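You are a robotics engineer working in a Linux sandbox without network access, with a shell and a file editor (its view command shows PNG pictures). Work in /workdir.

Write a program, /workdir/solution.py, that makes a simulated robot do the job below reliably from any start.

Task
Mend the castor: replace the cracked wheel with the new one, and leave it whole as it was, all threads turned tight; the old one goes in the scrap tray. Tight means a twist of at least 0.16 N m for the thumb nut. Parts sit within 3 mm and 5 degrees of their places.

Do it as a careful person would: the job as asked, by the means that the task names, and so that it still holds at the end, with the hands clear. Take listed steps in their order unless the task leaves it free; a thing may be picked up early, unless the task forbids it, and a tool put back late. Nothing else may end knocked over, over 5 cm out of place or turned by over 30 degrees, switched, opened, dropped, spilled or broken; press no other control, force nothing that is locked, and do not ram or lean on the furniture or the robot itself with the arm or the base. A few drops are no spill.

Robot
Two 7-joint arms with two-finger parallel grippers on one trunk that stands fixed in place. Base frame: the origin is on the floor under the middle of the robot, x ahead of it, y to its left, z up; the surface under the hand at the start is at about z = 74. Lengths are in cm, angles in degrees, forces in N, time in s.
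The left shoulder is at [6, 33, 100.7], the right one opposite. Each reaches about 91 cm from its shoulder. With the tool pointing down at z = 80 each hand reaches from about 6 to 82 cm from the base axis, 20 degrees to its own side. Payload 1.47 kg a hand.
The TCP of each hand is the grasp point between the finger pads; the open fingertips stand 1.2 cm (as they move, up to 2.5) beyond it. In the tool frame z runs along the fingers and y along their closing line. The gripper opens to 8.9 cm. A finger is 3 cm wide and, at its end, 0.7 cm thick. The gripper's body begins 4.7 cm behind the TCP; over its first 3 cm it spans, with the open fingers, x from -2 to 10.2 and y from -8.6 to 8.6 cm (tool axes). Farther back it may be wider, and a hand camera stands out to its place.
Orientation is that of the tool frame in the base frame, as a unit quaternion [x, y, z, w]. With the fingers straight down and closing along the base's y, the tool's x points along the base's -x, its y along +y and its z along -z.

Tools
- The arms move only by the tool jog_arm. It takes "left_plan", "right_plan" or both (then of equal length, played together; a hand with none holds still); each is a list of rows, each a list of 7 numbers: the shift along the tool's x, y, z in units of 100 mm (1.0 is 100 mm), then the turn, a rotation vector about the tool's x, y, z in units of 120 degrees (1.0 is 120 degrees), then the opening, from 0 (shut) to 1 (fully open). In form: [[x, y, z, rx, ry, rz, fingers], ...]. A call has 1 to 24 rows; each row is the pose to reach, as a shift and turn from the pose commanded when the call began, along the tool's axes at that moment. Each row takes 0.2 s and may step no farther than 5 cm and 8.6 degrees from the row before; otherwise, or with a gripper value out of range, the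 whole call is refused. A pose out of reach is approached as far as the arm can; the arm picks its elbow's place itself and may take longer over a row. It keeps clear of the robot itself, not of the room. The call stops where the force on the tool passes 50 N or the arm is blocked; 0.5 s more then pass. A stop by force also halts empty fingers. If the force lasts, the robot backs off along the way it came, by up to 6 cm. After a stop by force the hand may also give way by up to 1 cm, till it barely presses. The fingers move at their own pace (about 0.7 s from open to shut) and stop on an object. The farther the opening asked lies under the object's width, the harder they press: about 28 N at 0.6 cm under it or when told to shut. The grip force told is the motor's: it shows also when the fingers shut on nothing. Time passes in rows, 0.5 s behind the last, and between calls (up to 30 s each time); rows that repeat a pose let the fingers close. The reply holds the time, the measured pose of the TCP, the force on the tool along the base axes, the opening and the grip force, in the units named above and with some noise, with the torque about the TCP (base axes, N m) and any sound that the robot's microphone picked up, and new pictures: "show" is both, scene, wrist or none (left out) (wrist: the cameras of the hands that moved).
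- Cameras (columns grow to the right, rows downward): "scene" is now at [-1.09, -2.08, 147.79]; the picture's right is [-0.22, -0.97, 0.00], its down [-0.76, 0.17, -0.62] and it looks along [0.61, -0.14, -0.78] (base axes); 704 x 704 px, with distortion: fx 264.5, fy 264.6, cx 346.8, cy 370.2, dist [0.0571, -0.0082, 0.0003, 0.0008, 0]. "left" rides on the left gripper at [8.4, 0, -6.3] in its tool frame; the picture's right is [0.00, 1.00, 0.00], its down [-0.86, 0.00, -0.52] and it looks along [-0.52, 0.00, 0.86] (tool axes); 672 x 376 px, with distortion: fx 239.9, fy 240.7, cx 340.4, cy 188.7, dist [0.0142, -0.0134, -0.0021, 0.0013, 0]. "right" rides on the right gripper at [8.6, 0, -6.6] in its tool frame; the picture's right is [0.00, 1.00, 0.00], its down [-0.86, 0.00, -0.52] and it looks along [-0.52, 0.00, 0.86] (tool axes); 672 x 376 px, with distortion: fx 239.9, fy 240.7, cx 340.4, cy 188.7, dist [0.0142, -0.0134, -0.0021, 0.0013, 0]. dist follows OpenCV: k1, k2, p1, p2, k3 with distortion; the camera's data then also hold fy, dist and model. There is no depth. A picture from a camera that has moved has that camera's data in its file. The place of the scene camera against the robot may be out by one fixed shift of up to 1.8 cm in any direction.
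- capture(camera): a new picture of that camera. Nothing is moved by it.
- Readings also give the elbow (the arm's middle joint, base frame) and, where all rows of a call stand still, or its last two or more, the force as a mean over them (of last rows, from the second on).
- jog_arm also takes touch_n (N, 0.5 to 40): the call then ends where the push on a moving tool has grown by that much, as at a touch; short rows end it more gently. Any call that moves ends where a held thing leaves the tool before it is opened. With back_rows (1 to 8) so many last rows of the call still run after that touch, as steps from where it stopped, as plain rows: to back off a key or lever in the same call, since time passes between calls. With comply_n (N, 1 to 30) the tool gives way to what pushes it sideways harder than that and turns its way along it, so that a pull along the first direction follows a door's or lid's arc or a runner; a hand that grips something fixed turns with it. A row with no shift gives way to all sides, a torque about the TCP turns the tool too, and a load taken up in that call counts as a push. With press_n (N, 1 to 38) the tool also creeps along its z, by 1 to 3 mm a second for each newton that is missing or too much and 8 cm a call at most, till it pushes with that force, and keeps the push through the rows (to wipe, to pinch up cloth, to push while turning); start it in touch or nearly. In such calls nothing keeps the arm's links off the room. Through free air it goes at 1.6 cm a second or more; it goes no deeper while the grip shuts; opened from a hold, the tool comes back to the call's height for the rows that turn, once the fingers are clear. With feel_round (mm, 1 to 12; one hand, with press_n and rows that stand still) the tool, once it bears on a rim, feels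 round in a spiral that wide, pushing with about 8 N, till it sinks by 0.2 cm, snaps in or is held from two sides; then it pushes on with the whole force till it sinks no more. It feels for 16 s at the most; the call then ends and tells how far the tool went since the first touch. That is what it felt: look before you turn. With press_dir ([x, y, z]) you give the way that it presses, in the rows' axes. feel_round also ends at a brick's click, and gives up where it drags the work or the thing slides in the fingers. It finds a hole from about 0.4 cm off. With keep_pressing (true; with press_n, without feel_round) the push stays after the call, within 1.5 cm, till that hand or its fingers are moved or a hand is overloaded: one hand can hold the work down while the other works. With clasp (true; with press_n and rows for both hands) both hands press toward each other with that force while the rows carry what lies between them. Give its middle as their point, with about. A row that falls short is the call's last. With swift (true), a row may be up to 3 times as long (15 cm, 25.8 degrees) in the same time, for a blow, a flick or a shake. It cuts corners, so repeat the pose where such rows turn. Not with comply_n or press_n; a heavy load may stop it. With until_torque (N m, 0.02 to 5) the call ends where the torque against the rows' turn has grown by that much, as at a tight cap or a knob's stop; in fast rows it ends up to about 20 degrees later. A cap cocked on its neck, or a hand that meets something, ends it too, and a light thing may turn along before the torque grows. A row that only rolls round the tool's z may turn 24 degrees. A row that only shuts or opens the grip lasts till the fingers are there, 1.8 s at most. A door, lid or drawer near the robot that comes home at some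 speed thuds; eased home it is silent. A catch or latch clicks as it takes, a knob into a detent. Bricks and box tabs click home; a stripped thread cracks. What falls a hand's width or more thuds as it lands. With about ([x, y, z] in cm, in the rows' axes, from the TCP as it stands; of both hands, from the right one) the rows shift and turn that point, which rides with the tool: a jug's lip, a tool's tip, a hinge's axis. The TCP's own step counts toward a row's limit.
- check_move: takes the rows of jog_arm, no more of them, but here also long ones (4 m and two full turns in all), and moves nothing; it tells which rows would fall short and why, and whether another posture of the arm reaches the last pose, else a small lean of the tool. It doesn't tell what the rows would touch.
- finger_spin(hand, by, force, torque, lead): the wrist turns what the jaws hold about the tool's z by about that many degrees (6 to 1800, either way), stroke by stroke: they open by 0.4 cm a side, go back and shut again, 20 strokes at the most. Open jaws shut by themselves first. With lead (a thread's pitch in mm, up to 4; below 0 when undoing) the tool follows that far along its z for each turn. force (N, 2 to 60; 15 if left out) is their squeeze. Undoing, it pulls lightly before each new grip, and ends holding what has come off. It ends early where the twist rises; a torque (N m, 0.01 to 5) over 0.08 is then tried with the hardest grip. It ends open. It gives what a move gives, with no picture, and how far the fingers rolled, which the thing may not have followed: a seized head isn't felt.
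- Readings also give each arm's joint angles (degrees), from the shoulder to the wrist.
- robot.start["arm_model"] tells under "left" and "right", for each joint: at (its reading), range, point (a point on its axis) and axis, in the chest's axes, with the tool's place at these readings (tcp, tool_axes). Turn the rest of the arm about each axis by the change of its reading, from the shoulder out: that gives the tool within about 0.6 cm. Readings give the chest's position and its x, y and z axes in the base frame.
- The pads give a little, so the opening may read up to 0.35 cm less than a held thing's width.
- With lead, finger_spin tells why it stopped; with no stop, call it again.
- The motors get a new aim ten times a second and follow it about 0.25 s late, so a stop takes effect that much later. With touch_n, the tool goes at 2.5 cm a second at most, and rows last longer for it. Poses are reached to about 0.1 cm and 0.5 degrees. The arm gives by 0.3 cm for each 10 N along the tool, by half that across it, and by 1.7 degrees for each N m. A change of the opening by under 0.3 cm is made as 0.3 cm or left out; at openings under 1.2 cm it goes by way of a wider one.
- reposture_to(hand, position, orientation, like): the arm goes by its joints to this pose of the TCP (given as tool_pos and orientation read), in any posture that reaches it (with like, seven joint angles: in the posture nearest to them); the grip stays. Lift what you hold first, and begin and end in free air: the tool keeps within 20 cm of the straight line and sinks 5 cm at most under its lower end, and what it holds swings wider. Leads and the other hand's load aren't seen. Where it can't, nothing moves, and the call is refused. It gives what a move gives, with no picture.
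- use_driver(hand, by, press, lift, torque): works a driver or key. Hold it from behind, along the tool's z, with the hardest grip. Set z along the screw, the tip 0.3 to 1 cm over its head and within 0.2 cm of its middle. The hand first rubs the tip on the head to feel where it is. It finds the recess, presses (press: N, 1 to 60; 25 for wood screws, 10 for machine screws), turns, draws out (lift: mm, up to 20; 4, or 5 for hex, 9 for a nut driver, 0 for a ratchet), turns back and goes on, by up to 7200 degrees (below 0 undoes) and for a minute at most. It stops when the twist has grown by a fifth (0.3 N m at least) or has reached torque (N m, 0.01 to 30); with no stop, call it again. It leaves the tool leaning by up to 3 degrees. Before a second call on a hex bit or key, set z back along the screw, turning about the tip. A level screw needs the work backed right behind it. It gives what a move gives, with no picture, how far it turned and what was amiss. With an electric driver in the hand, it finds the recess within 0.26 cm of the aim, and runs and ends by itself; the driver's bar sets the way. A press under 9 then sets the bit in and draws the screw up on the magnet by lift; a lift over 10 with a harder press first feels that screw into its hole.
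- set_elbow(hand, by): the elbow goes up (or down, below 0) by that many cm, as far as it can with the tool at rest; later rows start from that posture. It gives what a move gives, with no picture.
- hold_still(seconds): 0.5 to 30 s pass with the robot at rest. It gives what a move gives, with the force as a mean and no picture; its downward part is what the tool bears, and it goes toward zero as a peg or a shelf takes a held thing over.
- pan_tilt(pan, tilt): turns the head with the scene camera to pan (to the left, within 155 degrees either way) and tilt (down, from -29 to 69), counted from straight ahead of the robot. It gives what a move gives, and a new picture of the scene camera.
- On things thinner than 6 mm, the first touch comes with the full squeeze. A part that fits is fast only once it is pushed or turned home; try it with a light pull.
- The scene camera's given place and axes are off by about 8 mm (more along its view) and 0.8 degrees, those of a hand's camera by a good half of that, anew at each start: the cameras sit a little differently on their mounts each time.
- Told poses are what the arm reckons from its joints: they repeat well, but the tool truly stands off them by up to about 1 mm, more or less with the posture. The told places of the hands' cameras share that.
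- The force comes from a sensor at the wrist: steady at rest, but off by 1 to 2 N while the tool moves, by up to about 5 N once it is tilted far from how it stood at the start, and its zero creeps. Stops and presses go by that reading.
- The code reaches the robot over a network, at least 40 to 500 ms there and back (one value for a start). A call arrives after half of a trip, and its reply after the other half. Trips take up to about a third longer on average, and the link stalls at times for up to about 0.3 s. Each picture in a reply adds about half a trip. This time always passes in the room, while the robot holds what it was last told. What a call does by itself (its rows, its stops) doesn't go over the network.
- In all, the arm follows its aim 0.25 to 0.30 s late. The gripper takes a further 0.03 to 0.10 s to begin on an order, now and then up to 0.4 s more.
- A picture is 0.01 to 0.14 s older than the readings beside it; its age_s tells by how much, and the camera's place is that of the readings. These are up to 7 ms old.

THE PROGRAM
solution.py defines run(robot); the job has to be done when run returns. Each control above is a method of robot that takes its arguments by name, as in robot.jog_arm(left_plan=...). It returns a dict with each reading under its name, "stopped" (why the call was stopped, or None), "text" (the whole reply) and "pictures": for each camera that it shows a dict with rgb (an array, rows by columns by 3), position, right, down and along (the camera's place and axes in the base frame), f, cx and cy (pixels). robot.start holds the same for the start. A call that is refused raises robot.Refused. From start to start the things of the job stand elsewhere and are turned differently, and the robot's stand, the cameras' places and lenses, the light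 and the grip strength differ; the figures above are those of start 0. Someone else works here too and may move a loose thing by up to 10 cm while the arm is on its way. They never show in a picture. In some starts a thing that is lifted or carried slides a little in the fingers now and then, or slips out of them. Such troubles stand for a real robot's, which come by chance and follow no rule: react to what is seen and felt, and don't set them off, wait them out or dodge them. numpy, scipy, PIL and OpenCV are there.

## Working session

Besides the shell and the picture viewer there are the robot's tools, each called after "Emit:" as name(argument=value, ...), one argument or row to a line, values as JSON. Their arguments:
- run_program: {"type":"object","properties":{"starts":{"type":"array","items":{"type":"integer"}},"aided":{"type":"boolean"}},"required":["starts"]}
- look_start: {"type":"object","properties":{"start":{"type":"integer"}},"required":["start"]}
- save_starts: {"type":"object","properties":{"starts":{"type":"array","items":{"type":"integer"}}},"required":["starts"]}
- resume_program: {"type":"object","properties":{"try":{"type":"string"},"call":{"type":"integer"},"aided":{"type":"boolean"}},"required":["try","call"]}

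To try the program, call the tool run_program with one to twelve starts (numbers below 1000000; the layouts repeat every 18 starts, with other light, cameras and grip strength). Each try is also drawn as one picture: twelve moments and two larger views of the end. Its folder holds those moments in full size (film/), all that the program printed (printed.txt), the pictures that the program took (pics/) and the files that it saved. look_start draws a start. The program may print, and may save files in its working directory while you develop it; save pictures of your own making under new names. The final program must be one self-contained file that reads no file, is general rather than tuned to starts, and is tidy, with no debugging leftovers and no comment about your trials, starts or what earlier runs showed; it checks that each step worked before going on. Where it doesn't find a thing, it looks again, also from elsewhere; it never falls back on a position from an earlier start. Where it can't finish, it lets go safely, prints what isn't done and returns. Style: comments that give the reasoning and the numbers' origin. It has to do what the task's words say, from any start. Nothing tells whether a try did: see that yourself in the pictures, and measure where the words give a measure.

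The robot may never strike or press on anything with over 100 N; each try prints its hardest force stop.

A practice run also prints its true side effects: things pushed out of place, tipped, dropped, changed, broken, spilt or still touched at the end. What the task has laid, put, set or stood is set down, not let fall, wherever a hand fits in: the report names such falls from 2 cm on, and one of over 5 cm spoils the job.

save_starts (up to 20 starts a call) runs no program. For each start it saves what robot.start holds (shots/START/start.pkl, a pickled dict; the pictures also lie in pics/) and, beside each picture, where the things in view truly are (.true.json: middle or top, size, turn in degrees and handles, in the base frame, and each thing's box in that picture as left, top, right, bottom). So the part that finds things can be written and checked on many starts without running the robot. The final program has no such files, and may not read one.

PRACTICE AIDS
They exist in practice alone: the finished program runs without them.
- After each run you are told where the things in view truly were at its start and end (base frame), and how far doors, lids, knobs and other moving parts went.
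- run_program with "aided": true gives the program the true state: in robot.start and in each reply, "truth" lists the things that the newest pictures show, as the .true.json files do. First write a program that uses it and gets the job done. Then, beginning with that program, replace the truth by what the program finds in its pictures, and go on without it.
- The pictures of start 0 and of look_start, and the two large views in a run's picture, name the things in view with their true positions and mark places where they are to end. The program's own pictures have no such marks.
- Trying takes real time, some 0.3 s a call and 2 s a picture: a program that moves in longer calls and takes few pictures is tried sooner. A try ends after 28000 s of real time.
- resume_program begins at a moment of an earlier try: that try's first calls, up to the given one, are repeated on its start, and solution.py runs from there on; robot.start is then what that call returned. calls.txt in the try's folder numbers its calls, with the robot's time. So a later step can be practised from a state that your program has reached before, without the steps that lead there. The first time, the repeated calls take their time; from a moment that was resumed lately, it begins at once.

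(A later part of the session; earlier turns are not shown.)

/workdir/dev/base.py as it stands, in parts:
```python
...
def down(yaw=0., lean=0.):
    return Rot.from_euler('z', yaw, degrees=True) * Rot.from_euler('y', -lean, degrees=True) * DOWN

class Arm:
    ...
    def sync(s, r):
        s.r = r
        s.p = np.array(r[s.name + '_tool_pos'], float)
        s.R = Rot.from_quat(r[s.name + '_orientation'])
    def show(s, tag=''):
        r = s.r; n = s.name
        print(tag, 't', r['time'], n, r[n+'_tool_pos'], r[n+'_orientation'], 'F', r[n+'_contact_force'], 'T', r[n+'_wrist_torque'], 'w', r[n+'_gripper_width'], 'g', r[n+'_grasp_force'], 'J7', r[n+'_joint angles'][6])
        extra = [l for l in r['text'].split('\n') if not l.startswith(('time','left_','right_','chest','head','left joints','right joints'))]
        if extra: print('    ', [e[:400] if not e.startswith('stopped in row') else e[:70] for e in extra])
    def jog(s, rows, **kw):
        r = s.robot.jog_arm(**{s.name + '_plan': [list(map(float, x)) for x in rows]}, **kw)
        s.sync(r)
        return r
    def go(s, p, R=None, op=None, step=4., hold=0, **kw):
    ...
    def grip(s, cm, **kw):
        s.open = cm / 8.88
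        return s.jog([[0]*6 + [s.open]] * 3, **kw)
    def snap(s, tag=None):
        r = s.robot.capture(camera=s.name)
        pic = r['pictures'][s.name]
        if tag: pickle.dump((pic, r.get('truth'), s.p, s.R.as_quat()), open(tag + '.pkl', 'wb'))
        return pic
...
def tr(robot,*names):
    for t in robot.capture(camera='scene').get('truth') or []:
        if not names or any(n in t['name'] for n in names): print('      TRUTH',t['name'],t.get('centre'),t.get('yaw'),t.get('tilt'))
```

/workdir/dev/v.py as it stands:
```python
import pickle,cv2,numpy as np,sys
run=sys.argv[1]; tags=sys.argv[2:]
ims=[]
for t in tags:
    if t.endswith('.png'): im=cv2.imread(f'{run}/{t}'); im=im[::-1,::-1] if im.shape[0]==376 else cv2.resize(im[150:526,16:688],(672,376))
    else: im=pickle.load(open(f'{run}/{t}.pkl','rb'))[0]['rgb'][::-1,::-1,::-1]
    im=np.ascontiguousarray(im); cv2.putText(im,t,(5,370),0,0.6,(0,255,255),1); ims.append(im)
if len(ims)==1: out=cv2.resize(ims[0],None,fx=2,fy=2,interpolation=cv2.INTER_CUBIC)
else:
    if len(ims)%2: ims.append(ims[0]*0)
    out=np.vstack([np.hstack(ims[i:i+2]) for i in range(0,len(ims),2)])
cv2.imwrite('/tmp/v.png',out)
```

View /tmp/v.png

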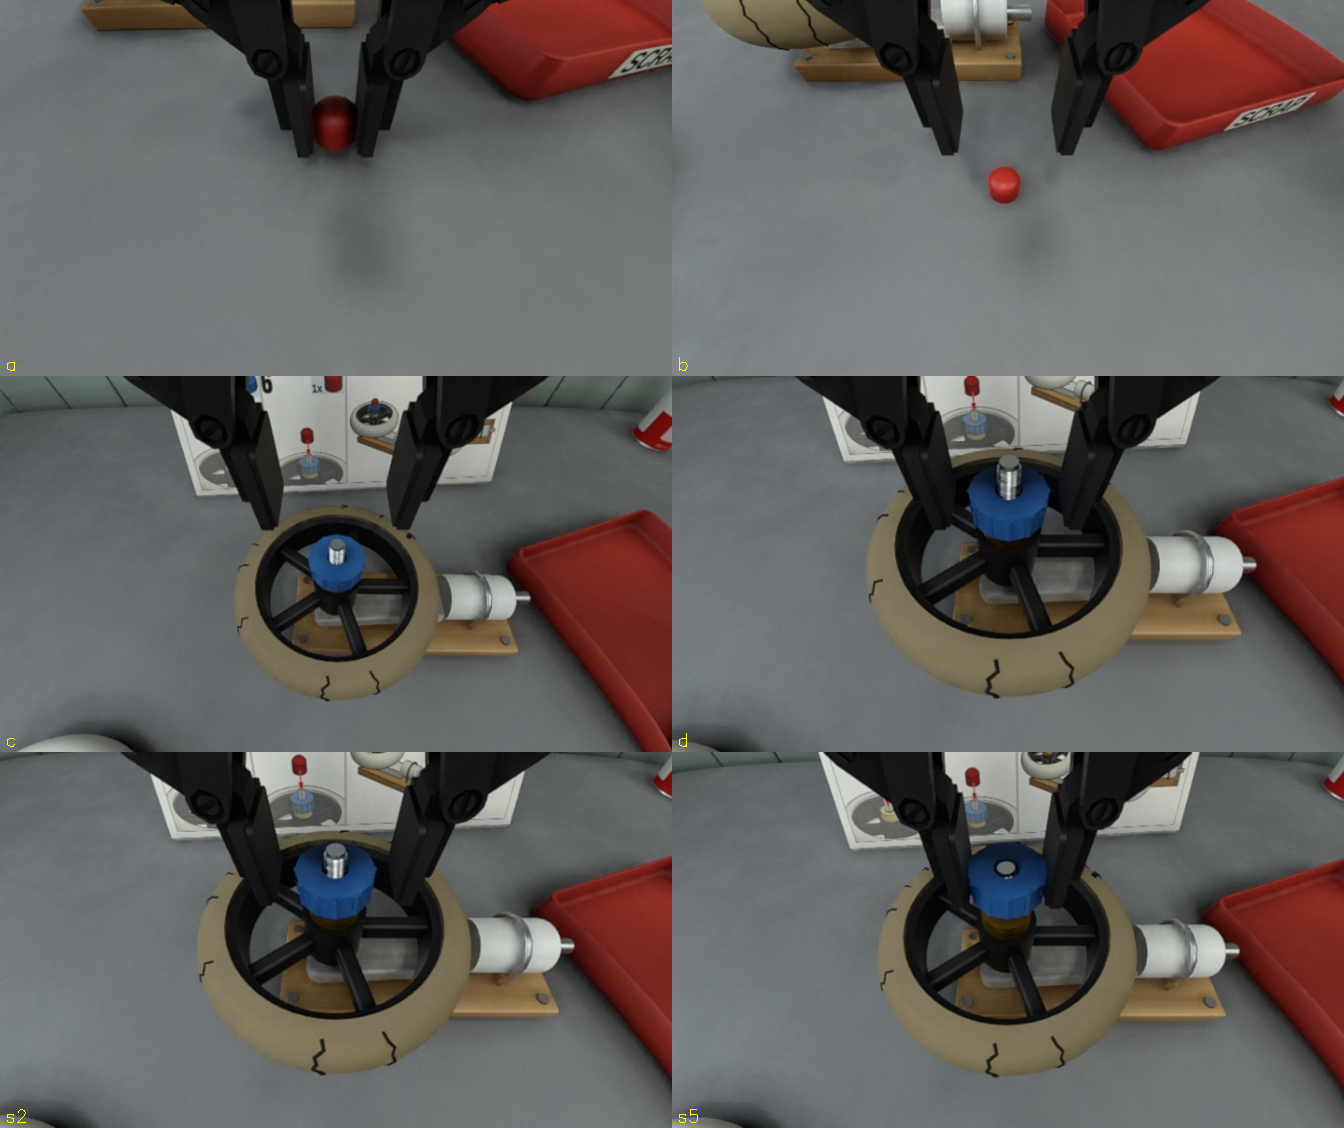

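```bash
cd /workdir; cat > dev/e4.py <<'E'
def run(robot):
    L, R = Arm(robot, 'left'), Arm(robot, 'right')
    R.open=3.0/8.88
    R.go([66,-5,90], down(), step=0.3); R.show('nut up'); R.snap('a')
    R.go([48,-12,90], down()); R.go([48,-12,77.5], down())
    R.go([48,-12,75.5], down(), step=0.1, touch_n=3); R.show('nut down'); tr(robot,'nut')
    R.grip(5.2); R.go([48,-12,82]); R.snap('b'); R.go([48,-12,92])
    R.go([66,-5,92], down(), op=4.4/8.88); R.snap('c')
    R.go([66,-5,85.25], down(), hold=2); R.show(); R.snap('d')
    R.grip(2.1); R.show('grip collar')
    R.go([66,-5,90.5], down(), step=0.3); R.show('collar up'); R.snap('e')
    R.go([56,-20,90], down()); R.go([56,-20,77.5], down())
    R.go([56,-20,75.5], down(), step=0.1, touch_n=3); R.show('collar down'); tr(robot,'collar')
    R.grip(4.4); R.go([56,-20,82]); R.snap('f'); R.go([56,-20,92])
    R.go([66,-5,92], down(), op=5.2/8.88); R.snap('g')
    R.go([66,-5,86], down(), hold=2); R.snap('h')
    R.go([66,-5,82], down(), step=0.2, touch_n=3); R.show('spoke touch')
    R.go(R.p+[0,0,0.15], down(), hold=2)
    R.grip(2.5); R.show('grip wheel'); R.snap('i')
    R.go([66,-5,93.5], down(), step=0.5, hold=3); R.show('wheel up'); R.snap('j'); tr(robot,'cracked')
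    R.go([65.8,-37.2,93.5], down()); tr(robot,'cracked'); R.go([65.8,-37.2,81], down());R.snap('k')
    R.go([65.8,-37.2,77], down(), step=0.2, touch_n=5); R.show('wheel down'); tr(robot,'cracked')
    R.grip(5.2); R.go([65.8,-37.2,92]); R.snap('l')
    R.go([66,-5,92], down(), op=5.2/8.88); R.snap('m')
    R.go([50,-5,95], down());R.go([55,-5,86], down(0,40)); R.snap('n'); R.go([45,-25,100], down())
E
cat dev/base.py dev/e4.py > solution.py
```

```text
(no output)
```

Emit:
resume_program(
  try="004_start0",
  call=72,
  aided=true,
)

```text
start 0: the program ran to its end; ended at 355 s after 51 calls; force stops 0; side effects: none; picture: runs/005_start0/film.png
truly, at the start (base frame, cm): new wheel middle [47.6, 14.4, 75.9], turned -88.0 degrees; brass collar middle [66.0, -5.0, 83.1], turned -90.0 degrees; thumb nut middle [66.0, -5.0, 84.4], turned -90.0 degrees; axle cap middle [66.0, -5.0, 86.5], turned -90.0 degrees; cracked wheel middle [66.0, -5.0, 80.7], turned -90.0 degrees; scrap tray top [65.8, -37.2, 74.4], turned -71.0 degrees
truly, at the end (base frame, cm): axle spacer middle [66.0, -5.0, 78.2], turned -90.0 degrees; new wheel middle [47.6, 14.4, 75.9], turned -88.0 degrees; brass collar middle [56.0, -19.9, 74.5], turned -89.0 degrees; thumb nut middle [48.1, -12.0, 74.7], turned -83.0 degrees; axle cap middle [50.0, -19.9, 74.9], turned -90.0 degrees; cracked wheel middle [65.8, -37.2, 76.3], turned -90.0 degrees; scrap tray top [65.8, -37.2, 74.4], turned -71.0 degrees; scrap tray middle [65.8, -37.2, 75.5], turned -71.0 degrees
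nut up t 288.8 right [66.01, -5.02, 90.0] [0.001, 1.0, 0.002, 0.0] F [-0.2, -0.6, -0.3] T [0.07, -0.04, 0.0] w 3.6 g 27.2 J7 -128.6
nut down t 295.1 right [48.06, -12.0, 76.66] [0.002, 1.0, -0.001, 0.0] F [-0.1, -0.5, 0.3] T [0.01, -0.01, 0.01] w 3.57 g 27.3 J7 -105.7
     ['stopped in row 13 (right hand): the force on the tool changed by as mu']
      TRUTH thumb nut [48.0, -12.0, 74.7] -83.0 0
 t 302.1 right [66.02, -4.92, 85.18] [0.001, 1.0, -0.001, 0.001] F [-0.2, -0.4, -0.1] T [0.04, -0.05, 0.0] w 4.35 g 0.0 J7 -127.2
grip collar t 303.8 right [66.06, -5.02, 85.21] [0.002, 1.0, 0.0, 0.002] F [-1.5, -3.0, 0.5] T [0.02, -0.03, 0.01] w 2.79 g 27.0 J7 -127.2
collar up t 308.0 right [65.94, -4.85, 90.6] [0.002, 1.0, 0.001, 0.002] F [-0.1, -0.3, -0.8] T [0.05, -0.04, 0.0] w 2.79 g 27.1 J7 -128.8
collar down t 314.4 right [56.08, -19.93, 76.6] [0.0, 1.0, 0.001, -0.001] F [0.0, -0.6, 0.3] T [0.09, -0.02, 0.02] w 2.79 g 27.2 J7 -121.3
     ['stopped in row 12 (right hand): the force on the tool changed by as mu']
      TRUTH brass collar [56.0, -19.9, 74.6] -89.0 0
spoke touch t 326.7 right [66.07, -4.94, 83.63] [0.0, 1.0, -0.001, 0.001] F [-0.1, -0.5, 0.5] T [0.08, -0.01, 0.0] w 5.19 g 0.1 J7 -127.3
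     ['stopped in row 15 (right hand): the force on the tool changed by as mu']
grip wheel t 329.3 right [66.07, -5.01, 83.85] [0.0, 1.0, 0.0, -0.001] F [0.7, -1.7, 0.8] T [0.04, -0.03, 0.0] w 3.6 g 27.3 J7 -127.5
wheel up t 334.7 right [66.0, -4.96, 93.36] [0.0, 1.0, 0.0, -0.001] F [0.0, -0.6, -1.9] T [0.07, -0.03, 0.01] w 3.6 g 28.3 J7 -130.8
      TRUTH cracked wheel [65.9, -4.9, 90.2] -90.0 0
      TRUTH cracked wheel [65.6, -37.1, 90.5] -90.0 0
wheel down t 341.8 right [65.86, -37.28, 79.45] [0.0, 1.0, -0.001, 0.001] F [-0.2, -0.5, -1.6] T [0.08, -0.05, 0.02] w 3.6 g 27.6 J7 -147.6
     ['stopped in row 11 (right hand): the force on the tool changed by as mu']
      TRUTH cracked wheel [65.8, -37.2, 76.3] -90.0 0
```

```bash
cd /workdir; tail -2 runs/005_start0/calls.txt; python3 dev/v.py runs/005_start0 b d e f g i j k m n
```

```text
122 352.5 s capture
123 354.6 s jog_arm
```

View /tmp/v.png

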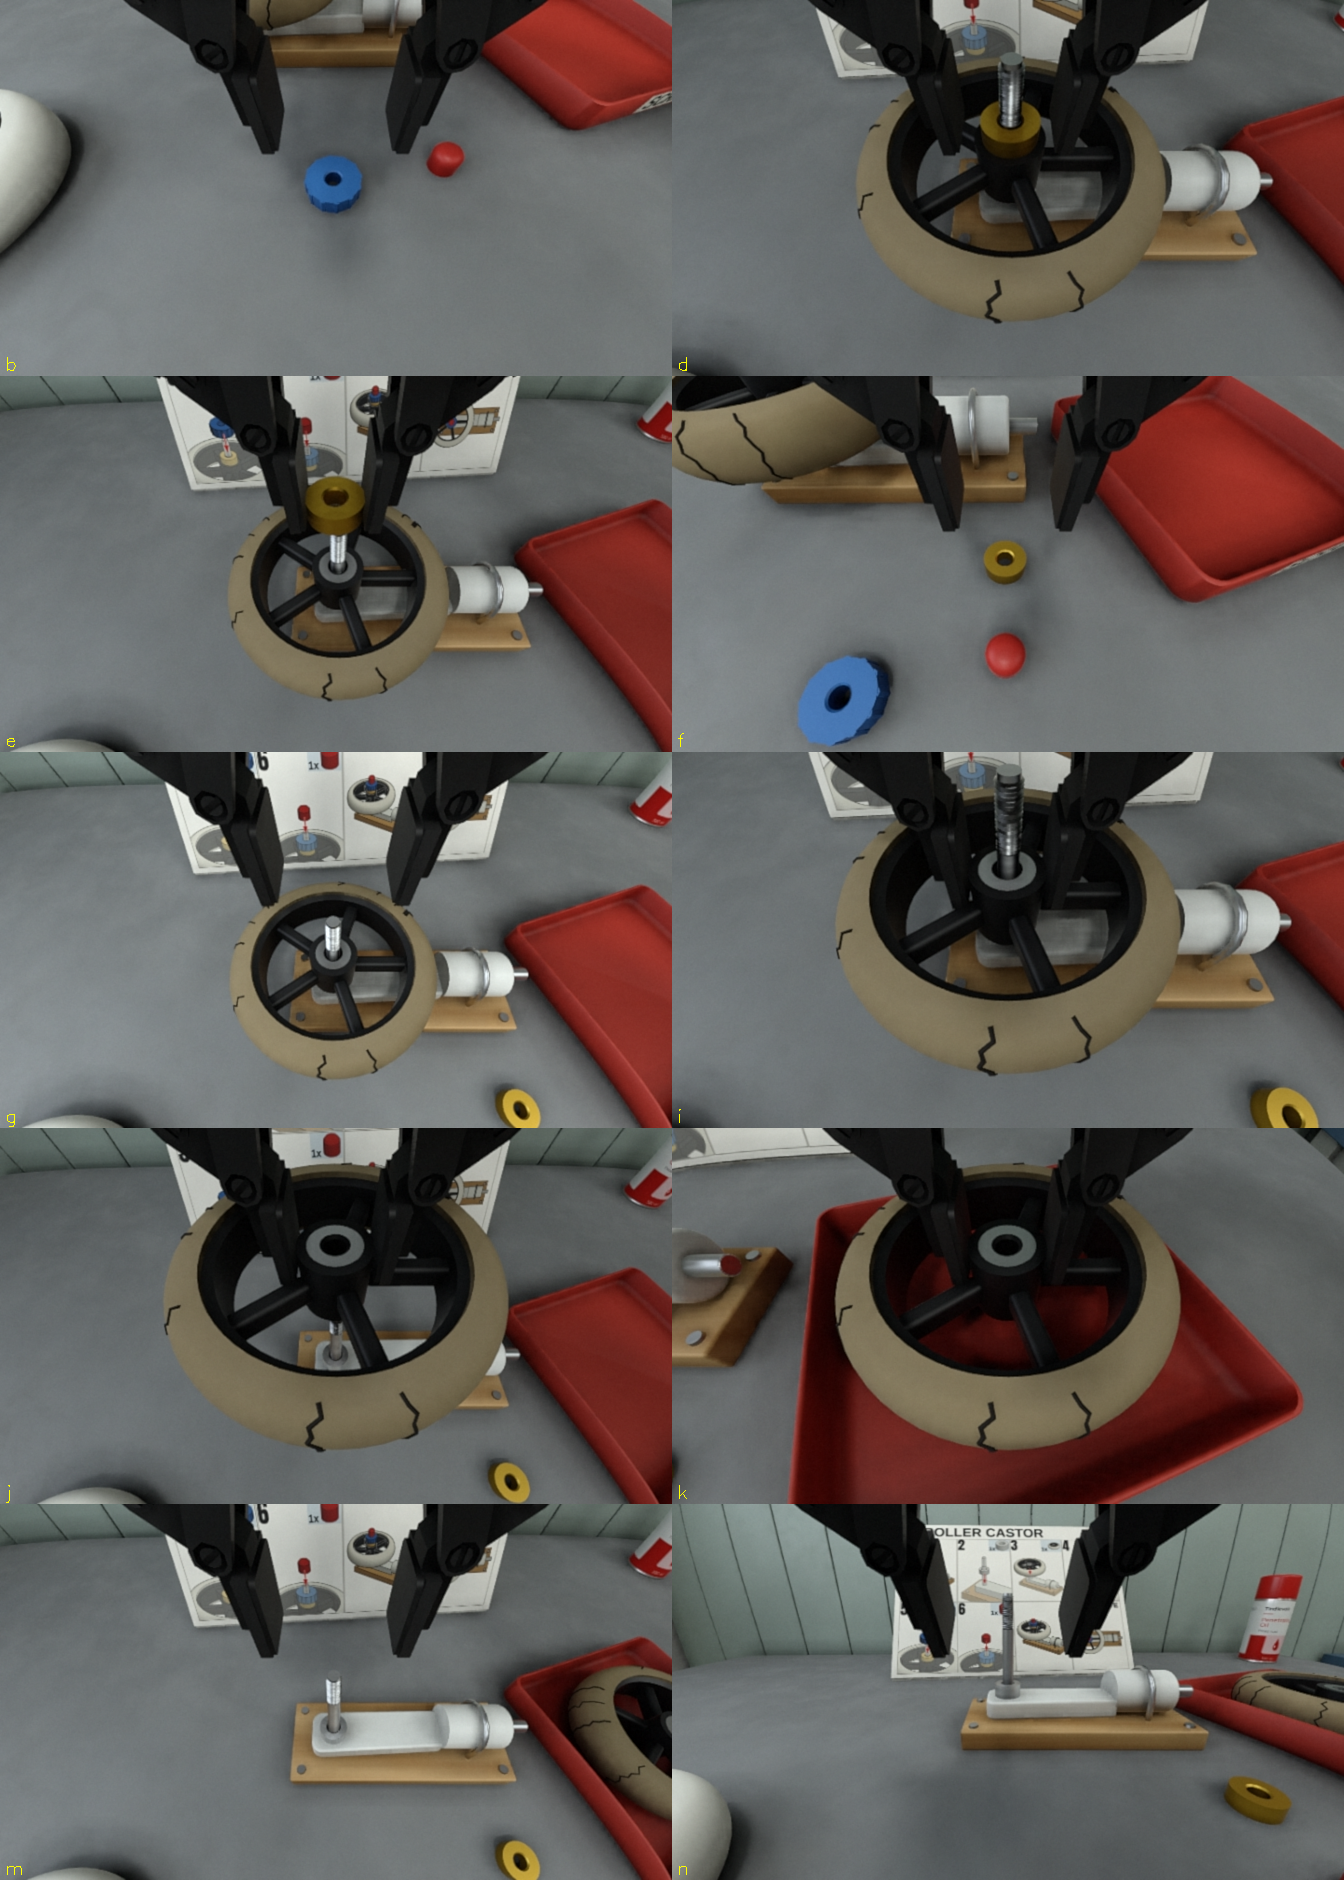

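```bash
cd /workdir; cat > dev/e5.py <<'E'
def probe(R, z0, z1, offs, tag):
    for o in offs:
        R.go([66+o[0],-5+o[1],z0], down(), hold=2); R.go([66+o[0],-5+o[1],z0], down(), hold=2)
        R.go([66+o[0],-5+o[1],z1], down(), step=0.1, touch_n=4); R.show('%s %s'%(tag,o))
        R.go([R.p[0],R.p[1],z0], down(), step=0.3)
def run(robot):
    L, R = Arm(robot, 'left'), Arm(robot, 'right')
    L.go([38,40,110])
    R.go([47.6,14.4,92], down(), op=5.2/8.88)
    R.go([47.6,14.4,82], down(), hold=2); R.snap('a')
    R.go([47.6,14.4,79.05], down(), step=0.2, hold=2); R.grip(2.5); R.show('grip wheel')
    R.go([47.6,14.4,92.5], down()); R.go([66,-5,92.5], down(), hold=2); R.snap('b'); tr(robot,'new')
    probe(R, 92.2, 90.4, [(0,0),(0.15,0),(0.25,0),(0.35,0),(0,0.25),(0,-0.35)], 'wheel')
    tr(robot,'new')
    R.go([66,-5,92.2], down(), hold=2); R.go([66,-5,83], down(), step=0.4, touch_n=5); R.show('seated'); tr(robot,'new')
    R.grip(5.2); R.go([66,-5,92], down())
    R.go([56,-19.9,92], down(), op=4.4/8.88); R.go([56,-19.9,76.65], down(), hold=2); R.grip(2.1); R.show('collar')
    R.go([56,-19.9,92], down()); R.go([66,-5,90.5], down(), hold=2); R.snap('c'); tr(robot,'collar')
    probe(R, 89.7, 88.2, [(0,0),(0.1,0),(0.2,0),(0.3,0),(0,0.2),(0,-0.3)], 'collar')
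    R.go([66,-5,89.7], down(), hold=2); R.go([66,-5,84.5], down(), step=0.3, touch_n=4); R.show('seated'); tr(robot,'collar')
    R.grip(4.4); R.go([66,-5,92], down())
    R.go([48.05,-12,92], down(), op=5.2/8.88); R.go([48.05,-12,76.65], down(), hold=2); R.grip(2.9); R.show('nut')
    R.go([48.05,-12,92], down()); R.go([66,-5,90.5], down(), hold=2); R.snap('d'); tr(robot,'nut')
    probe(R, 89.7, 88.2, [(0,0),(0.1,0),(0.2,0),(0.3,0),(0,0.2),(0,-0.3)], 'nut')
    R.go([66,-5,89.7], down(), hold=2); R.go([66,-5,86], down(), step=0.2, touch_n=4); R.show('seated'); tr(robot,'nut'); R.snap('e')
E
cat dev/base.py dev/e5.py > solution.py
```

```text
(no output)
```

Emit:
resume_program(
  try="005_start0",
  call=123,
  aided=true,
)

```text
start 0: the program ran to its end; ended at 525 s after 111 calls; force stops 0; side effects: sw nut is still touched; picture: runs/006_start0/film.png
truly, at the start (base frame, cm): new wheel middle [47.6, 14.4, 75.9], turned -88.0 degrees; brass collar middle [66.0, -5.0, 83.1], turned -90.0 degrees; thumb nut middle [66.0, -5.0, 84.4], turned -90.0 degrees; axle cap middle [66.0, -5.0, 86.5], turned -90.0 degrees; cracked wheel middle [66.0, -5.0, 80.7], turned -90.0 degrees; scrap tray top [65.8, -37.2, 74.4], turned -71.0 degrees
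truly, at the end (base frame, cm): new wheel middle [66.0, -5.0, 80.7], turned -88.0 degrees; brass collar middle [66.0, -5.0, 83.1], turned -88.0 degrees; thumb nut middle [66.1, -5.0, 87.1], turned -89.0 degrees; axle cap middle [50.0, -19.9, 74.9], turned -90.0 degrees; cracked wheel middle [65.8, -37.2, 76.3], turned -90.0 degrees; scrap tray top [65.8, -37.2, 74.4], turned -71.0 degrees; leaflet middle [93.9, -5.9, 87.3], turned -86.0 degrees; scrap tray middle [65.8, -37.2, 75.5], turned -71.0 degrees
9 J7 -159.4
     ['stopped in row 8 (right hand): the force on the tool changed by as muc']
collar (0, 0.2) t 461.8 right [66.05, -4.72, 89.43] [-0.001, 1.0, 0.0, 0.0] F [0.2, -0.3, 0.3] T [0.05, -0.01, -0.01] w 2.79 g 27.0 J7 -159.0
     ['stopped in row 7 (right hand): the force on the tool changed by as muc']
collar (0, -0.3) t 467.2 right [65.99, -5.14, 89.23] [-0.002, 1.0, 0.001, -0.001] F [-0.9, 2.0, -0.2] T [0.1, 0.0, -0.02] w 2.79 g 27.1 J7 -159.5
     ['stopped in row 9 (right hand): the force on the tool changed by as muc']
seated t 472.7 right [66.02, -5.03, 86.42] [-0.002, 1.0, 0.0, 0.003] F [-0.1, -0.4, -0.6] T [0.05, -0.03, 0.0] w 2.79 g 27.0 J7 -159.2
     ['stopped in row 13 (right hand): the force on the tool changed by as mu']
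      TRUTH brass collar [66.0, -5.0, 84.1] -89.0 0
nut t 480.9 right [47.96, -12.14, 76.68] [-0.001, 1.0, -0.003, -0.003] F [-0.1, -0.3, 0.0] T [0.02, -0.01, -0.01] w 3.6 g 26.9 J7 -158.2
      TRUTH thumb nut [66.1, -4.9, 88.6] -89.0 1
nut (0, 0) t 490.8 right [65.97, -5.01, 88.16] [-0.001, 1.0, 0.002, 0.001] F [0.0, -0.5, -0.2] T [0.07, -0.01, -0.01] w 3.6 g 27.1 J7 -159.0
nut (0.1, 0) t 497.2 right [66.05, -5.01, 89.14] [-0.001, 1.0, 0.003, 0.0] F [-0.6, -0.5, 0.2] T [0.04, 0.0, -0.01] w 3.6 g 26.9 J7 -158.7
     ['stopped in row 9 (right hand): the force on the tool changed by as muc']
nut (0.2, 0) t 502.9 right [66.27, -5.06, 89.3] [0.001, 1.0, 0.003, 0.001] F [-0.2, -0.6, 0.5] T [0.06, -0.03, 0.0] w 3.6 g 27.4 J7 -158.5
     ['stopped in row 9 (right hand): the force on the tool changed by as muc']
nut (0.3, 0) t 508.8 right [66.27, -5.07, 89.3] [0.002, 1.0, 0.003, 0.001] F [-0.1, -0.4, 0.4] T [0.05, -0.03, 0.0] w 3.6 g 27.1 J7 -158.4
     ['stopped in row 10 (right hand): the force on the tool changed by as mu']
nut (0, 0.2) t 514.7 right [66.06, -4.77, 89.27] [0.002, 1.0, -0.002, 0.0] F [-0.2, -0.4, 0.2] T [0.04, -0.03, 0.0] w 3.6 g 27.7 J7 -157.7
     ['stopped in row 9 (right hand): the force on the tool changed by as muc']
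nut (0, -0.3) t 520.5 right [66.06, -5.31, 89.26] [0.002, 1.0, -0.002, -0.001] F [0.0, -0.4, 0.4] T [0.07, -0.04, 0.01] w 3.6 g 27.7 J7 -158.1
     ['stopped in row 9 (right hand): the force on the tool changed by as muc']
seated t 524.5 right [66.02, -5.01, 89.09] [0.002, 1.0, -0.003, -0.002] F [-1.1, -0.7, -0.2] T [0.05, -0.05, 0.01] w 3.6 g 27.1 J7 -157.7
     ['stopped in row 6 (right hand): the force on the tool changed by as muc']
      TRUTH thumb nut [66.1, -5.0, 87.1] -89.0 0
```

```bash
cd /workdir; cat runs/006_start0/printed.txt | cut -c1-150 | sed 's/\[-\?0.00[0-9]*, 1.0.*\] F/F/; s/\[-\?0.0, 1.0[^F]*F/F/'; tail -1 runs/006_start0/calls.txt
```

```text
grip wheel t 366.8 right [47.63, 14.31, 79.1] F [-0.1, -0.2, 0.4] T [-0.08, 0.04, -0.01] w 3.6 g 28.0 J7 -142.7
      TRUTH new wheel [66.0, -4.9, 89.3] -88.0 1
wheel (0, 0) t 377.8 right [66.05, -4.95, 90.35] F [0.0, -0.4, -1.8] T [0.05, -0.02, 0.02] w 3.6 g 27.6 J7 -163.8
wheel (0.15, 0) t 386.6 right [66.11, -4.99, 90.43] F [-2.8, -0.5, -0.8] T [0.01, 0.1, 0.01] w 3.6 g 28.1 J7 -164.4
wheel (0.25, 0) t 393.6 right [66.23, -4.98, 91.57] F [-0.5, -0.4, -1.6] T [0.04, -0.03, 0.0] w 3.6 g 27.9 J7 -164.2
     ['stopped in row 11 (right hand): the force on the tool changed by as mu']
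wheel (0.35, 0) t 399.9 right [66.32, -5.01, 91.55] F [-0.5, -0.3, -1.2] T [0.03, 0.03, 0.0] w 3.6 g 28.0 J7 -164.1
     ['stopped in row 10 (right hand): the force on the tool changed by as mu']
wheel (0, 0.25) t 406.0 right [66.05, -4.84, 91.59] F [0.5, -2.2, -0.7] T [-0.07, -0.05, 0.0] w 3.6 g 28.2 J7 -163.6
     ['stopped in row 10 (right hand): the force on the tool changed by as mu']
wheel (0, -0.35) t 412.0 right [65.99, -5.38, 91.72] F [0.3, -0.3, -1.6] T [0.04, -0.02, 0.01] w 3.6 g 28.0 J7 -164.4
     ['stopped in row 9 (right hand): the force on the tool changed by as muc']
      TRUTH new wheel [65.9, -5.3, 89.0] -88.0 2
seated t 419.5 right [66.05, -5.05, 83.94] F [-0.1, -0.1, -1.8] T [0.0, -0.04, 0.01] w 3.6 g 27.8 J7 -164.4
     ['stopped in row 23 (right hand): the force on the tool changed by as mu']
      TRUTH new wheel [66.0, -5.0, 80.7] -88.0 1
collar t 429.3 right [56.0, -19.97, 76.82] F [0.0, -0.4, -0.1] T [0.04, -0.01, -0.01] w 2.79 g 27.7 J7 -175.6
      TRUTH brass collar [66.0, -4.9, 88.1] -89.0 0
collar (0, 0) t 439.3 right [66.02, -5.05, 88.2] F [-0.1, -0.5, -0.3] T [0.06, -0.03, 0.0] w 2.79 g 27.7 J7 -159.8
collar (0.1, 0) t 445.7 right [66.04, -5.03, 89.19] F [-0.5, -0.3, -0.4] T [0.02, -0.04, 0.0] w 2.79 g 27.5 J7 -159.6
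     ['stopped in row 8 (right hand): the force on the tool changed by as muc']
collar (0.2, 0) t 451.1 right [66.23, -5.02, 89.42] F [-0.1, -0.4, 0.5] T [0.05, 0.0, -0.01] w 2.79 g 27.4 J7 -159.5
     ['stopped in row 7 (right hand): the force on the tool changed by as muc']
collar (0.3, 0) t 456.5 right [66.36, -4.95, 89.43] F [0.0, -0.3, 0.1] T [0.03, -0.03, 0.0] w 2.79 g 26.9 J7 -159.4
     ['stopped in row 8 (right hand): the force on the tool changed by as muc']
collar (0, 0.2) t 461.8 right [66.05, -4.72, 89.43] F [0.2, -0.3, 0.3] T [0.05, -0.01, -0.01] w 2.79 g 27.0 J7 -159.0
     ['stopped in row 7 (right hand): the force on the tool changed by as muc']
collar (0, -0.3) t 467.2 right [65.99, -5.14, 89.23] F [-0.9, 2.0, -0.2] T [0.1, 0.0, -0.02] w 2.79 g 27.1 J7 -159.5
     ['stopped in row 9 (right hand): the force on the tool changed by as muc']
seated t 472.7 right [66.02, -5.03, 86.42] F [-0.1, -0.4, -0.6] T [0.05, -0.03, 0.0] w 2.79 g 27.0 J7 -159.2
     ['stopped in row 13 (right hand): the force on the tool changed by as mu']
      TRUTH brass collar [66.0, -5.0, 84.1] -89.0 0
nut t 480.9 right [47.96, -12.14, 76.68] F [-0.1, -0.3, 0.0] T [0.02, -0.01, -0.01] w 3.6 g 26.9 J7 -158.2
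      TRUTH thumb nut [66.1, -4.9, 88.6] -89.0 1
nut (0, 0) t 490.8 right [65.97, -5.01, 88.16] F [0.0, -0.5, -0.2] T [0.07, -0.01, -0.01] w 3.6 g 27.1 J7 -159.0
nut (0.1, 0) t 497.2 right [66.05, -5.01, 89.14] F [-0.6, -0.5, 0.2] T [0.04, 0.0, -0.01] w 3.6 g 26.9 J7 -158.7
     ['stopped in row 9 (right hand): the force on the tool changed by as muc']
nut (0.2, 0) t 502.9 right [66.27, -5.06, 89.3] F [-0.2, -0.6, 0.5] T [0.06, -0.03, 0.0] w 3.6 g 27.4 J7 -158.5
     ['stopped in row 9 (right hand): the force on the tool changed by as muc']
nut (0.3, 0) t 508.8 right [66.27, -5.07, 89.3] F [-0.1, -0.4, 0.4] T [0.05, -0.03, 0.0] w 3.6 g 27.1 J7 -158.4
     ['stopped in row 10 (right hand): the force on the tool changed by as mu']
nut (0, 0.2) t 514.7 right [66.06, -4.77, 89.27] F [-0.2, -0.4, 0.2] T [0.04, -0.03, 0.0] w 3.6 g 27.7 J7 -157.7
     ['stopped in row 9 (right hand): the force on the tool changed by as muc']
nut (0, -0.3) t 520.5 right [66.06, -5.31, 89.26] F [0.0, -0.4, 0.4] T [0.07, -0.04, 0.01] w 3.6 g 27.7 J7 -158.1
     ['stopped in row 9 (right hand): the force on the tool changed by as muc']
seated t 524.5 right [66.02, -5.01, 89.09] F [-1.1, -0.7, -0.2] T [0.05, -0.05, 0.01] w 3.6 g 27.1 J7 -157.7
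     ['stopped in row 6 (right hand): the force on the tool changed by as muc']
      TRUTH thumb nut [66.1, -5.0, 87.1] -89.0 0
234 524.6 s capture
```

```bash
cd /workdir; python3 - <<'E'
s=open('/workdir/dev/base.py').read()
s=s.replace("r[n+'_orientation'], 'F'","'F'").replace("e[:70]","e[:18]+'..'+e[30:60]")
open('/workdir/dev/base.py','w').write(s)
E
cat > dev/e6.py <<'E'
def run(robot):
    L, R = Arm(robot, 'left'), Arm(robot, 'right')
    R.open=2.9/8.88
    for o in [(0.25,0),(0,-0.3),(0.1,0.1)]:
        R.go([R.p[0],R.p[1],89.7], down(), step=0.3)
        R.go([66+o[0],-5+o[1],89.7], down(), hold=2); R.go([66+o[0],-5+o[1],88.2], down(), step=0.1, touch_n=3); R.show('touch %s'%(o,))
        R.jog([[0]*6+[R.open]]*3, press_n=8, feel_round=4); R.show('feel'); tr(robot,'nut')
    R.snap('a')
    R.jog([[0]*6+[R.open]]*3); R.show('rest')
    R.go(R.p+[0,0,-1.5], down(), step=0.1, touch_n=4); R.show('touch');  tr(robot,'nut')
    for k in range(9):
        R.sync(robot.finger_spin(hand='right', by=360, force=20, lead=1.5, torque=0.25)); R.show('spin'); tr(robot,'nut')
        if 'stopped' in R.r['text']: break
    R.snap('b')
E
cat dev/base.py dev/e6.py > solution.py
```

```text
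(no output)
```

Emit:
resume_program(
  try="006_start0",
  call=234,
  aided=true,
)

```text
start 0: the program ran to its end; ended at 740 s after 32 calls; force stops 1, the hardest at 50 N; side effects: none; picture: runs/007_start0/film.png
truly, at the start (base frame, cm): new wheel middle [47.6, 14.4, 75.9], turned -88.0 degrees; brass collar middle [66.0, -5.0, 83.1], turned -90.0 degrees; thumb nut middle [66.0, -5.0, 84.4], turned -90.0 degrees; axle cap middle [66.0, -5.0, 86.5], turned -90.0 degrees; cracked wheel middle [66.0, -5.0, 80.7], turned -90.0 degrees; scrap tray top [65.8, -37.2, 74.4], turned -71.0 degrees
truly, at the end (base frame, cm): axle spacer middle [66.0, -5.0, 78.2], turned -90.0 degrees; new wheel middle [66.0, -5.0, 80.7], turned -85.0 degrees; brass collar middle [66.0, -5.1, 83.1], turned -89.0 degrees; thumb nut middle [66.0, -5.0, 84.4], turned -87.0 degrees; axle cap middle [50.0, -19.9, 74.9], turned -90.0 degrees; cracked wheel middle [65.8, -37.2, 76.3], turned -90.0 degrees; scrap tray top [65.8, -37.2, 74.4], turned -71.0 degrees; leaflet middle [93.9, -5.9, 87.3], turned -86.0 degrees; scrap tray middle [65.8, -37.2, 75.5], turned -71.0 degrees
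d bears again, or i']
      TRUTH thumb nut [66.0, -5.0, 85.3] -89.0 0
touch (0.1, 0.1) t 555.5 right [66.05, -4.91, 89.13] F [-0.2, -0.4, 0.6] T [0.04, -0.02, 0.0] w 3.6 g 27.0 J7 -156.5
     ['stops so far: 1, the hardest at 50 N', 'stopped in row 9 (.. the force on the tool changed']
feel t 560.2 right [65.84, -5.05, 87.18] F [0.2, -1.0, 0.3] T [0.02, -0.06, -0.01] w 3.6 g 27.4 J7 -156.5
     ['the right tool went since the first touch: [-0.28, -0.16, -1.96]', 'stops so far: 1, the hardest at 50 N', 'stopped in row 3 (.. it sank and bears again, or i']
      TRUTH thumb nut [66.0, -5.0, 85.3] -89.0 0
rest t 561.6 right [65.84, -5.05, 87.18] F [0.2, -0.5, 0.0] T [0.04, -0.05, 0.0] w 3.6 g 27.2 J7 -156.5
     ['stops so far: 1, the hardest at 50 N']
touch t 563.0 right [65.84, -5.05, 87.18] F [0.1, -0.5, 0.3] T [0.03, -0.06, 0.0] w 3.6 g 27.4 J7 -156.4
     ['stops so far: 1, the hardest at 50 N', 'stopped in row 4 (.. the force on the tool changed']
      TRUTH thumb nut [66.0, -5.0, 85.3] -89.0 0
spin t 582.5 right [66.05, -5.04, 87.0] F [-0.1, -0.5, 0.0] T [0.05, -0.05, 0.0] w 5.4 g 0.0 J7 17.0
     ['stops so far: 1, the hardest at 50 N', 'fingers rolled: 360.0', 'strokes: 3']
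      TRUTH thumb nut [66.0, -5.0, 85.2] -90.0 0
spin t 611.9 right [65.97, -5.04, 86.86] F [-0.1, -0.5, -0.1] T [0.06, -0.04, 0.0] w 5.4 g 0.0 J7 22.3
     ['stops so far: 1, the hardest at 50 N', 'fingers rolled: 360.0', 'strokes: 4']
      TRUTH thumb nut [66.0, -5.0, 85.0] -90.0 0
spin t 642.4 right [66.02, -5.03, 86.77] F [-0.2, -0.3, -0.1] T [0.04, -0.07, 0.01] w 5.4 g 0.0 J7 25.0
     ['stops so far: 1, the hardest at 50 N', 'fingers rolled: 360.0', 'strokes: 4']
      TRUTH thumb nut [66.0, -5.0, 84.9] -90.0 0
spin t 672.7 right [66.04, -5.02, 86.66] F [-0.2, -0.8, -0.3] T [0.1, -0.06, 0.01] w 5.4 g 0.0 J7 26.1
     ['stops so far: 1, the hardest at 50 N', 'fingers rolled: 360.0', 'strokes: 4']
      TRUTH thumb nut [66.0, -5.0, 84.7] -90.0 0
spin t 701.8 right [66.02, -5.02, 86.61] F [-0.4, -0.8, -0.1] T [0.11, -0.09, 0.02] w 5.4 g 0.0 J7 27.2
     ['stops so far: 1, the hardest at 50 N', 'fingers rolled: 360.0', 'strokes: 4']
      TRUTH thumb nut [66.0, -5.0, 84.6] -90.0 0
spin t 739.5 right [65.97, -5.02, 86.45] F [-0.1, -0.7, 0.1] T [0.1, -0.05, 0.01] w 5.4 g 0.1 J7 24.2
     ['stops so far: 1, the hardest at 50 N', 'fingers rolled: 322.0', 'strokes: 5', 'stopped: the twist at the wrist rose to the torque asked for']
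      TRUTH thumb nut [66.0, -5.0, 84.4] -87.0 0
```

```bash
cd /workdir; head -20 runs/007_start0/printed.txt; tail -1 runs/007_start0/calls.txt
```

```text
touch (0.25, 0) t 531.5 right [66.23, -4.98, 89.1] F [0.0, -0.4, 0.6] T [0.04, -0.02, 0.0] w 3.6 g 27.0 J7 -157.6
     ['stops so far: 1, the hardest at 50 N', 'stopped in row 9 (.. the force on the tool changed']
feel t 538.4 right [65.83, -5.04, 87.16] F [0.7, -0.8, 0.5] T [0.11, -0.04, -0.01] w 3.6 g 27.3 J7 -157.1
     ['the right tool went since the first touch: [-0.44, -0.07, -1.96]', 'stops so far: 1, the hardest at 50 N', 'stopped in row 3 (.. it sank and bears again, or i']
      TRUTH thumb nut [66.0, -5.0, 85.3] -89.0 0
touch (0, -0.3) t 544.3 right [65.98, -5.3, 89.13] F [-0.4, -0.6, 0.4] T [0.08, -0.08, 0.0] w 3.6 g 27.0 J7 -157.3
     ['stops so far: 1, the hardest at 50 N', 'stopped in row 8 (.. the force on the tool changed']
feel t 549.4 right [65.85, -5.04, 87.17] F [-0.1, -0.3, 0.1] T [0.1, -0.07, 0.0] w 3.6 g 27.3 J7 -157.0
     ['the right tool went since the first touch: [-0.19, 0.24, -1.94]', 'stops so far: 1, the hardest at 50 N', 'stopped in row 3 (.. it sank and bears again, or i']
      TRUTH thumb nut [66.0, -5.0, 85.3] -89.0 0
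touch (0.1, 0.1) t 555.5 right [66.05, -4.91, 89.13] F [-0.2, -0.4, 0.6] T [0.04, -0.02, 0.0] w 3.6 g 27.0 J7 -156.5
     ['stops so far: 1, the hardest at 50 N', 'stopped in row 9 (.. the force on the tool changed']
feel t 560.2 right [65.84, -5.05, 87.18] F [0.2, -1.0, 0.3] T [0.02, -0.06, -0.01] w 3.6 g 27.4 J7 -156.5
     ['the right tool went since the first touch: [-0.28, -0.16, -1.96]', 'stops so far: 1, the hardest at 50 N', 'stopped in row 3 (.. it sank and bears again, or i']
      TRUTH thumb nut [66.0, -5.0, 85.3] -89.0 0
rest t 561.6 right [65.84, -5.05, 87.18] F [0.2, -0.5, 0.0] T [0.04, -0.05, 0.0] w 3.6 g 27.2 J7 -156.5
     ['stops so far: 1, the hardest at 50 N']
touch t 563.0 right [65.84, -5.05, 87.18] F [0.1, -0.5, 0.3] T [0.03, -0.06, 0.0] w 3.6 g 27.4 J7 -156.4
     ['stops so far: 1, the hardest at 50 N', 'stopped in row 4 (.. the force on the tool changed']
      TRUTH thumb nut [66.0, -5.0, 85.3] -89.0 0
266 739.7 s capture
```

```bash
cd /workdir; sed -n 228,242p runs/007_start0/calls.txt; sed -n 228,242p runs/006_start0/calls.txt; cat > dev/e7.py <<'E'
def run(robot):
    print(robot.start['text'])
    L, R = Arm(robot, 'left'), Arm(robot, 'right')
    R.open=2.9/8.88
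    o=(0.25,0)
    R.go([R.p[0],R.p[1],89.7], down(), step=0.3); R.show('up')
    R.go([66+o[0],-5+o[1],89.7], down(), hold=2); R.show('side')
    R.go([66+o[0],-5+o[1],88.2], down(), step=0.1, touch_n=3); R.show('touch %s'%(o,))
    R.jog([[0]*6+[R.open]]*3, press_n=8, feel_round=4); print(R.r['text'])
E
cat dev/base.py dev/e7.py > solution.py
```

```text
228 517.3 s jog_arm
229 519.4 s jog_arm
230 520.4 s jog_arm
231 521.6 s jog_arm
232 525.3 s jog_arm
233 525.3 s capture
234 525.4 s capture
235 527.9 s jog_arm
236 529.1 s jog_arm
237 531.5 s jog_arm
238 538.4 s jog_arm
239 538.4 s capture
240 540.9 s jog_arm
241 542.1 s jog_arm
242 544.3 s jog_arm
228 518.1 s jog_arm
229 520.5 s jog_arm
230 521.5 s jog_arm
231 522.7 s jog_arm
232 524.5 s jog_arm
233 524.5 s capture
234 524.6 s capture
```

Emit:
resume_program(
  try="006_start0",
  call=234,
  aided=true,
)

```text
start 0: the program ran to its end; ended at 538 s after 4 calls; force stops 0; side effects: sw nut is still touched; picture: runs/008_start0/film.png
truly, at the start (base frame, cm): new wheel middle [47.6, 14.4, 75.9], turned -88.0 degrees; brass collar middle [66.0, -5.0, 83.1], turned -90.0 degrees; thumb nut middle [66.0, -5.0, 84.4], turned -90.0 degrees; axle cap middle [66.0, -5.0, 86.5], turned -90.0 degrees; cracked wheel middle [66.0, -5.0, 80.7], turned -90.0 degrees; scrap tray top [65.8, -37.2, 74.4], turned -71.0 degrees
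truly, at the end (base frame, cm): new wheel middle [66.0, -5.0, 80.7], turned -85.0 degrees; brass collar middle [66.0, -5.1, 83.1], turned -89.0 degrees; thumb nut middle [66.0, -5.0, 85.3], turned -89.0 degrees; axle cap middle [50.0, -19.9, 74.9], turned -90.0 degrees; cracked wheel middle [65.8, -37.2, 76.3], turned -90.0 degrees; scrap tray top [65.8, -37.2, 74.4], turned -71.0 degrees; leaflet middle [93.9, -5.9, 87.3], turned -86.0 degrees; scrap tray middle [65.8, -37.2, 75.5], turned -71.0 degrees
taken
up t 527.9 right [65.94, -5.1, 89.67] F [-0.1, -0.2, -0.5] T [0.02, -0.03, -0.01] w 3.6 g 26.7 J7 -157.7
     ['stops so far: 1, the hardest at 50 N']
side t 529.1 right [66.16, -4.99, 89.67] F [-0.2, -0.5, -0.4] T [0.07, -0.04, 0.0] w 3.6 g 27.4 J7 -157.6
     ['stops so far: 1, the hardest at 50 N']
touch (0.25, 0) t 531.6 right [66.2, -4.98, 89.13] F [-0.1, -0.5, 0.4] T [0.07, -0.04, 0.0] w 3.6 g 26.9 J7 -157.3
     ['stops so far: 1, the hardest at 50 N', 'stopped in row 10 ..: the force on the tool change']
time: 538.4
left_tool_pos: [38.0, 40.0, 109.97]
left_orientation: [0.0, 1.0, 0.0, 0.0]
left_contact_force: [0.3, 0.0, 0.0]
left_mean force: [0.2, 0.06, -0.15]
left_wrist_torque: [0.01, 0.06, 0.0]
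left_gripper_width: 8.88
left_grasp_force: 0.0
left_joint angles: [33.1, -35.8, -31.2, 121.4, -17.7, 90.2, -173.2]
left_elbow: [-3.82, 42.61, 127.1]
right_tool_pos: [65.82, -5.04, 87.15]
right_orientation: [0.001, 1.0, -0.001, 0.003]
right_contact_force: [0.5, -0.6, 0.4]
right_mean force: [-0.23, -0.79, 5.65]
right_wrist_torque: [0.05, -0.08, 0.0]
right_gripper_width: 3.6
right_grasp_force: 27.1
right_joint angles: [29.2, 43.2, -6.2, 70.8, 4.3, 65.9, -157.0]
right_elbow: [27.1, -21.91, 118.5]
right joints allow a turn about the tool's z of: [350.0, -20.0]
the right tool went since the first touch: [-0.43, -0.1, -1.96]
chest position: [0.01, -0.01, 100.71]
chest axes: [[1.0, 0.0, 0.0], [0.0, 1.0, 0.0], [0.0, 0.0, 1.0]]
head pan, tilt: [-12.9, 51.5]
stops so far: 1, the hardest at 50 N
stopped in row 3 (right hand): it sank and bears again, or is held from two sides; the commanded pose is now the measured one
```

```bash
cd /workdir; cat runs/008_start0/printed.txt | grep -v '^left\|^chest'
```

```text
taken
up t 527.9 right [65.94, -5.1, 89.67] F [-0.1, -0.2, -0.5] T [0.02, -0.03, -0.01] w 3.6 g 26.7 J7 -157.7
     ['stops so far: 1, the hardest at 50 N']
side t 529.1 right [66.16, -4.99, 89.67] F [-0.2, -0.5, -0.4] T [0.07, -0.04, 0.0] w 3.6 g 27.4 J7 -157.6
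     ['stops so far: 1, the hardest at 50 N']
touch (0.25, 0) t 531.6 right [66.2, -4.98, 89.13] F [-0.1, -0.5, 0.4] T [0.07, -0.04, 0.0] w 3.6 g 26.9 J7 -157.3
     ['stops so far: 1, the hardest at 50 N', 'stopped in row 10 ..: the force on the tool change']
time: 538.4
right_tool_pos: [65.82, -5.04, 87.15]
right_orientation: [0.001, 1.0, -0.001, 0.003]
right_contact_force: [0.5, -0.6, 0.4]
right_mean force: [-0.23, -0.79, 5.65]
right_wrist_torque: [0.05, -0.08, 0.0]
right_gripper_width: 3.6
right_grasp_force: 27.1
right_joint angles: [29.2, 43.2, -6.2, 70.8, 4.3, 65.9, -157.0]
right_elbow: [27.1, -21.91, 118.5]
right joints allow a turn about the tool's z of: [350.0, -20.0]
the right tool went since the first touch: [-0.43, -0.1, -1.96]
head pan, tilt: [-12.9, 51.5]
stops so far: 1, the hardest at 50 N
stopped in row 3 (right hand): it sank and bears again, or is held from two sides; the commanded pose is now the measured one
```

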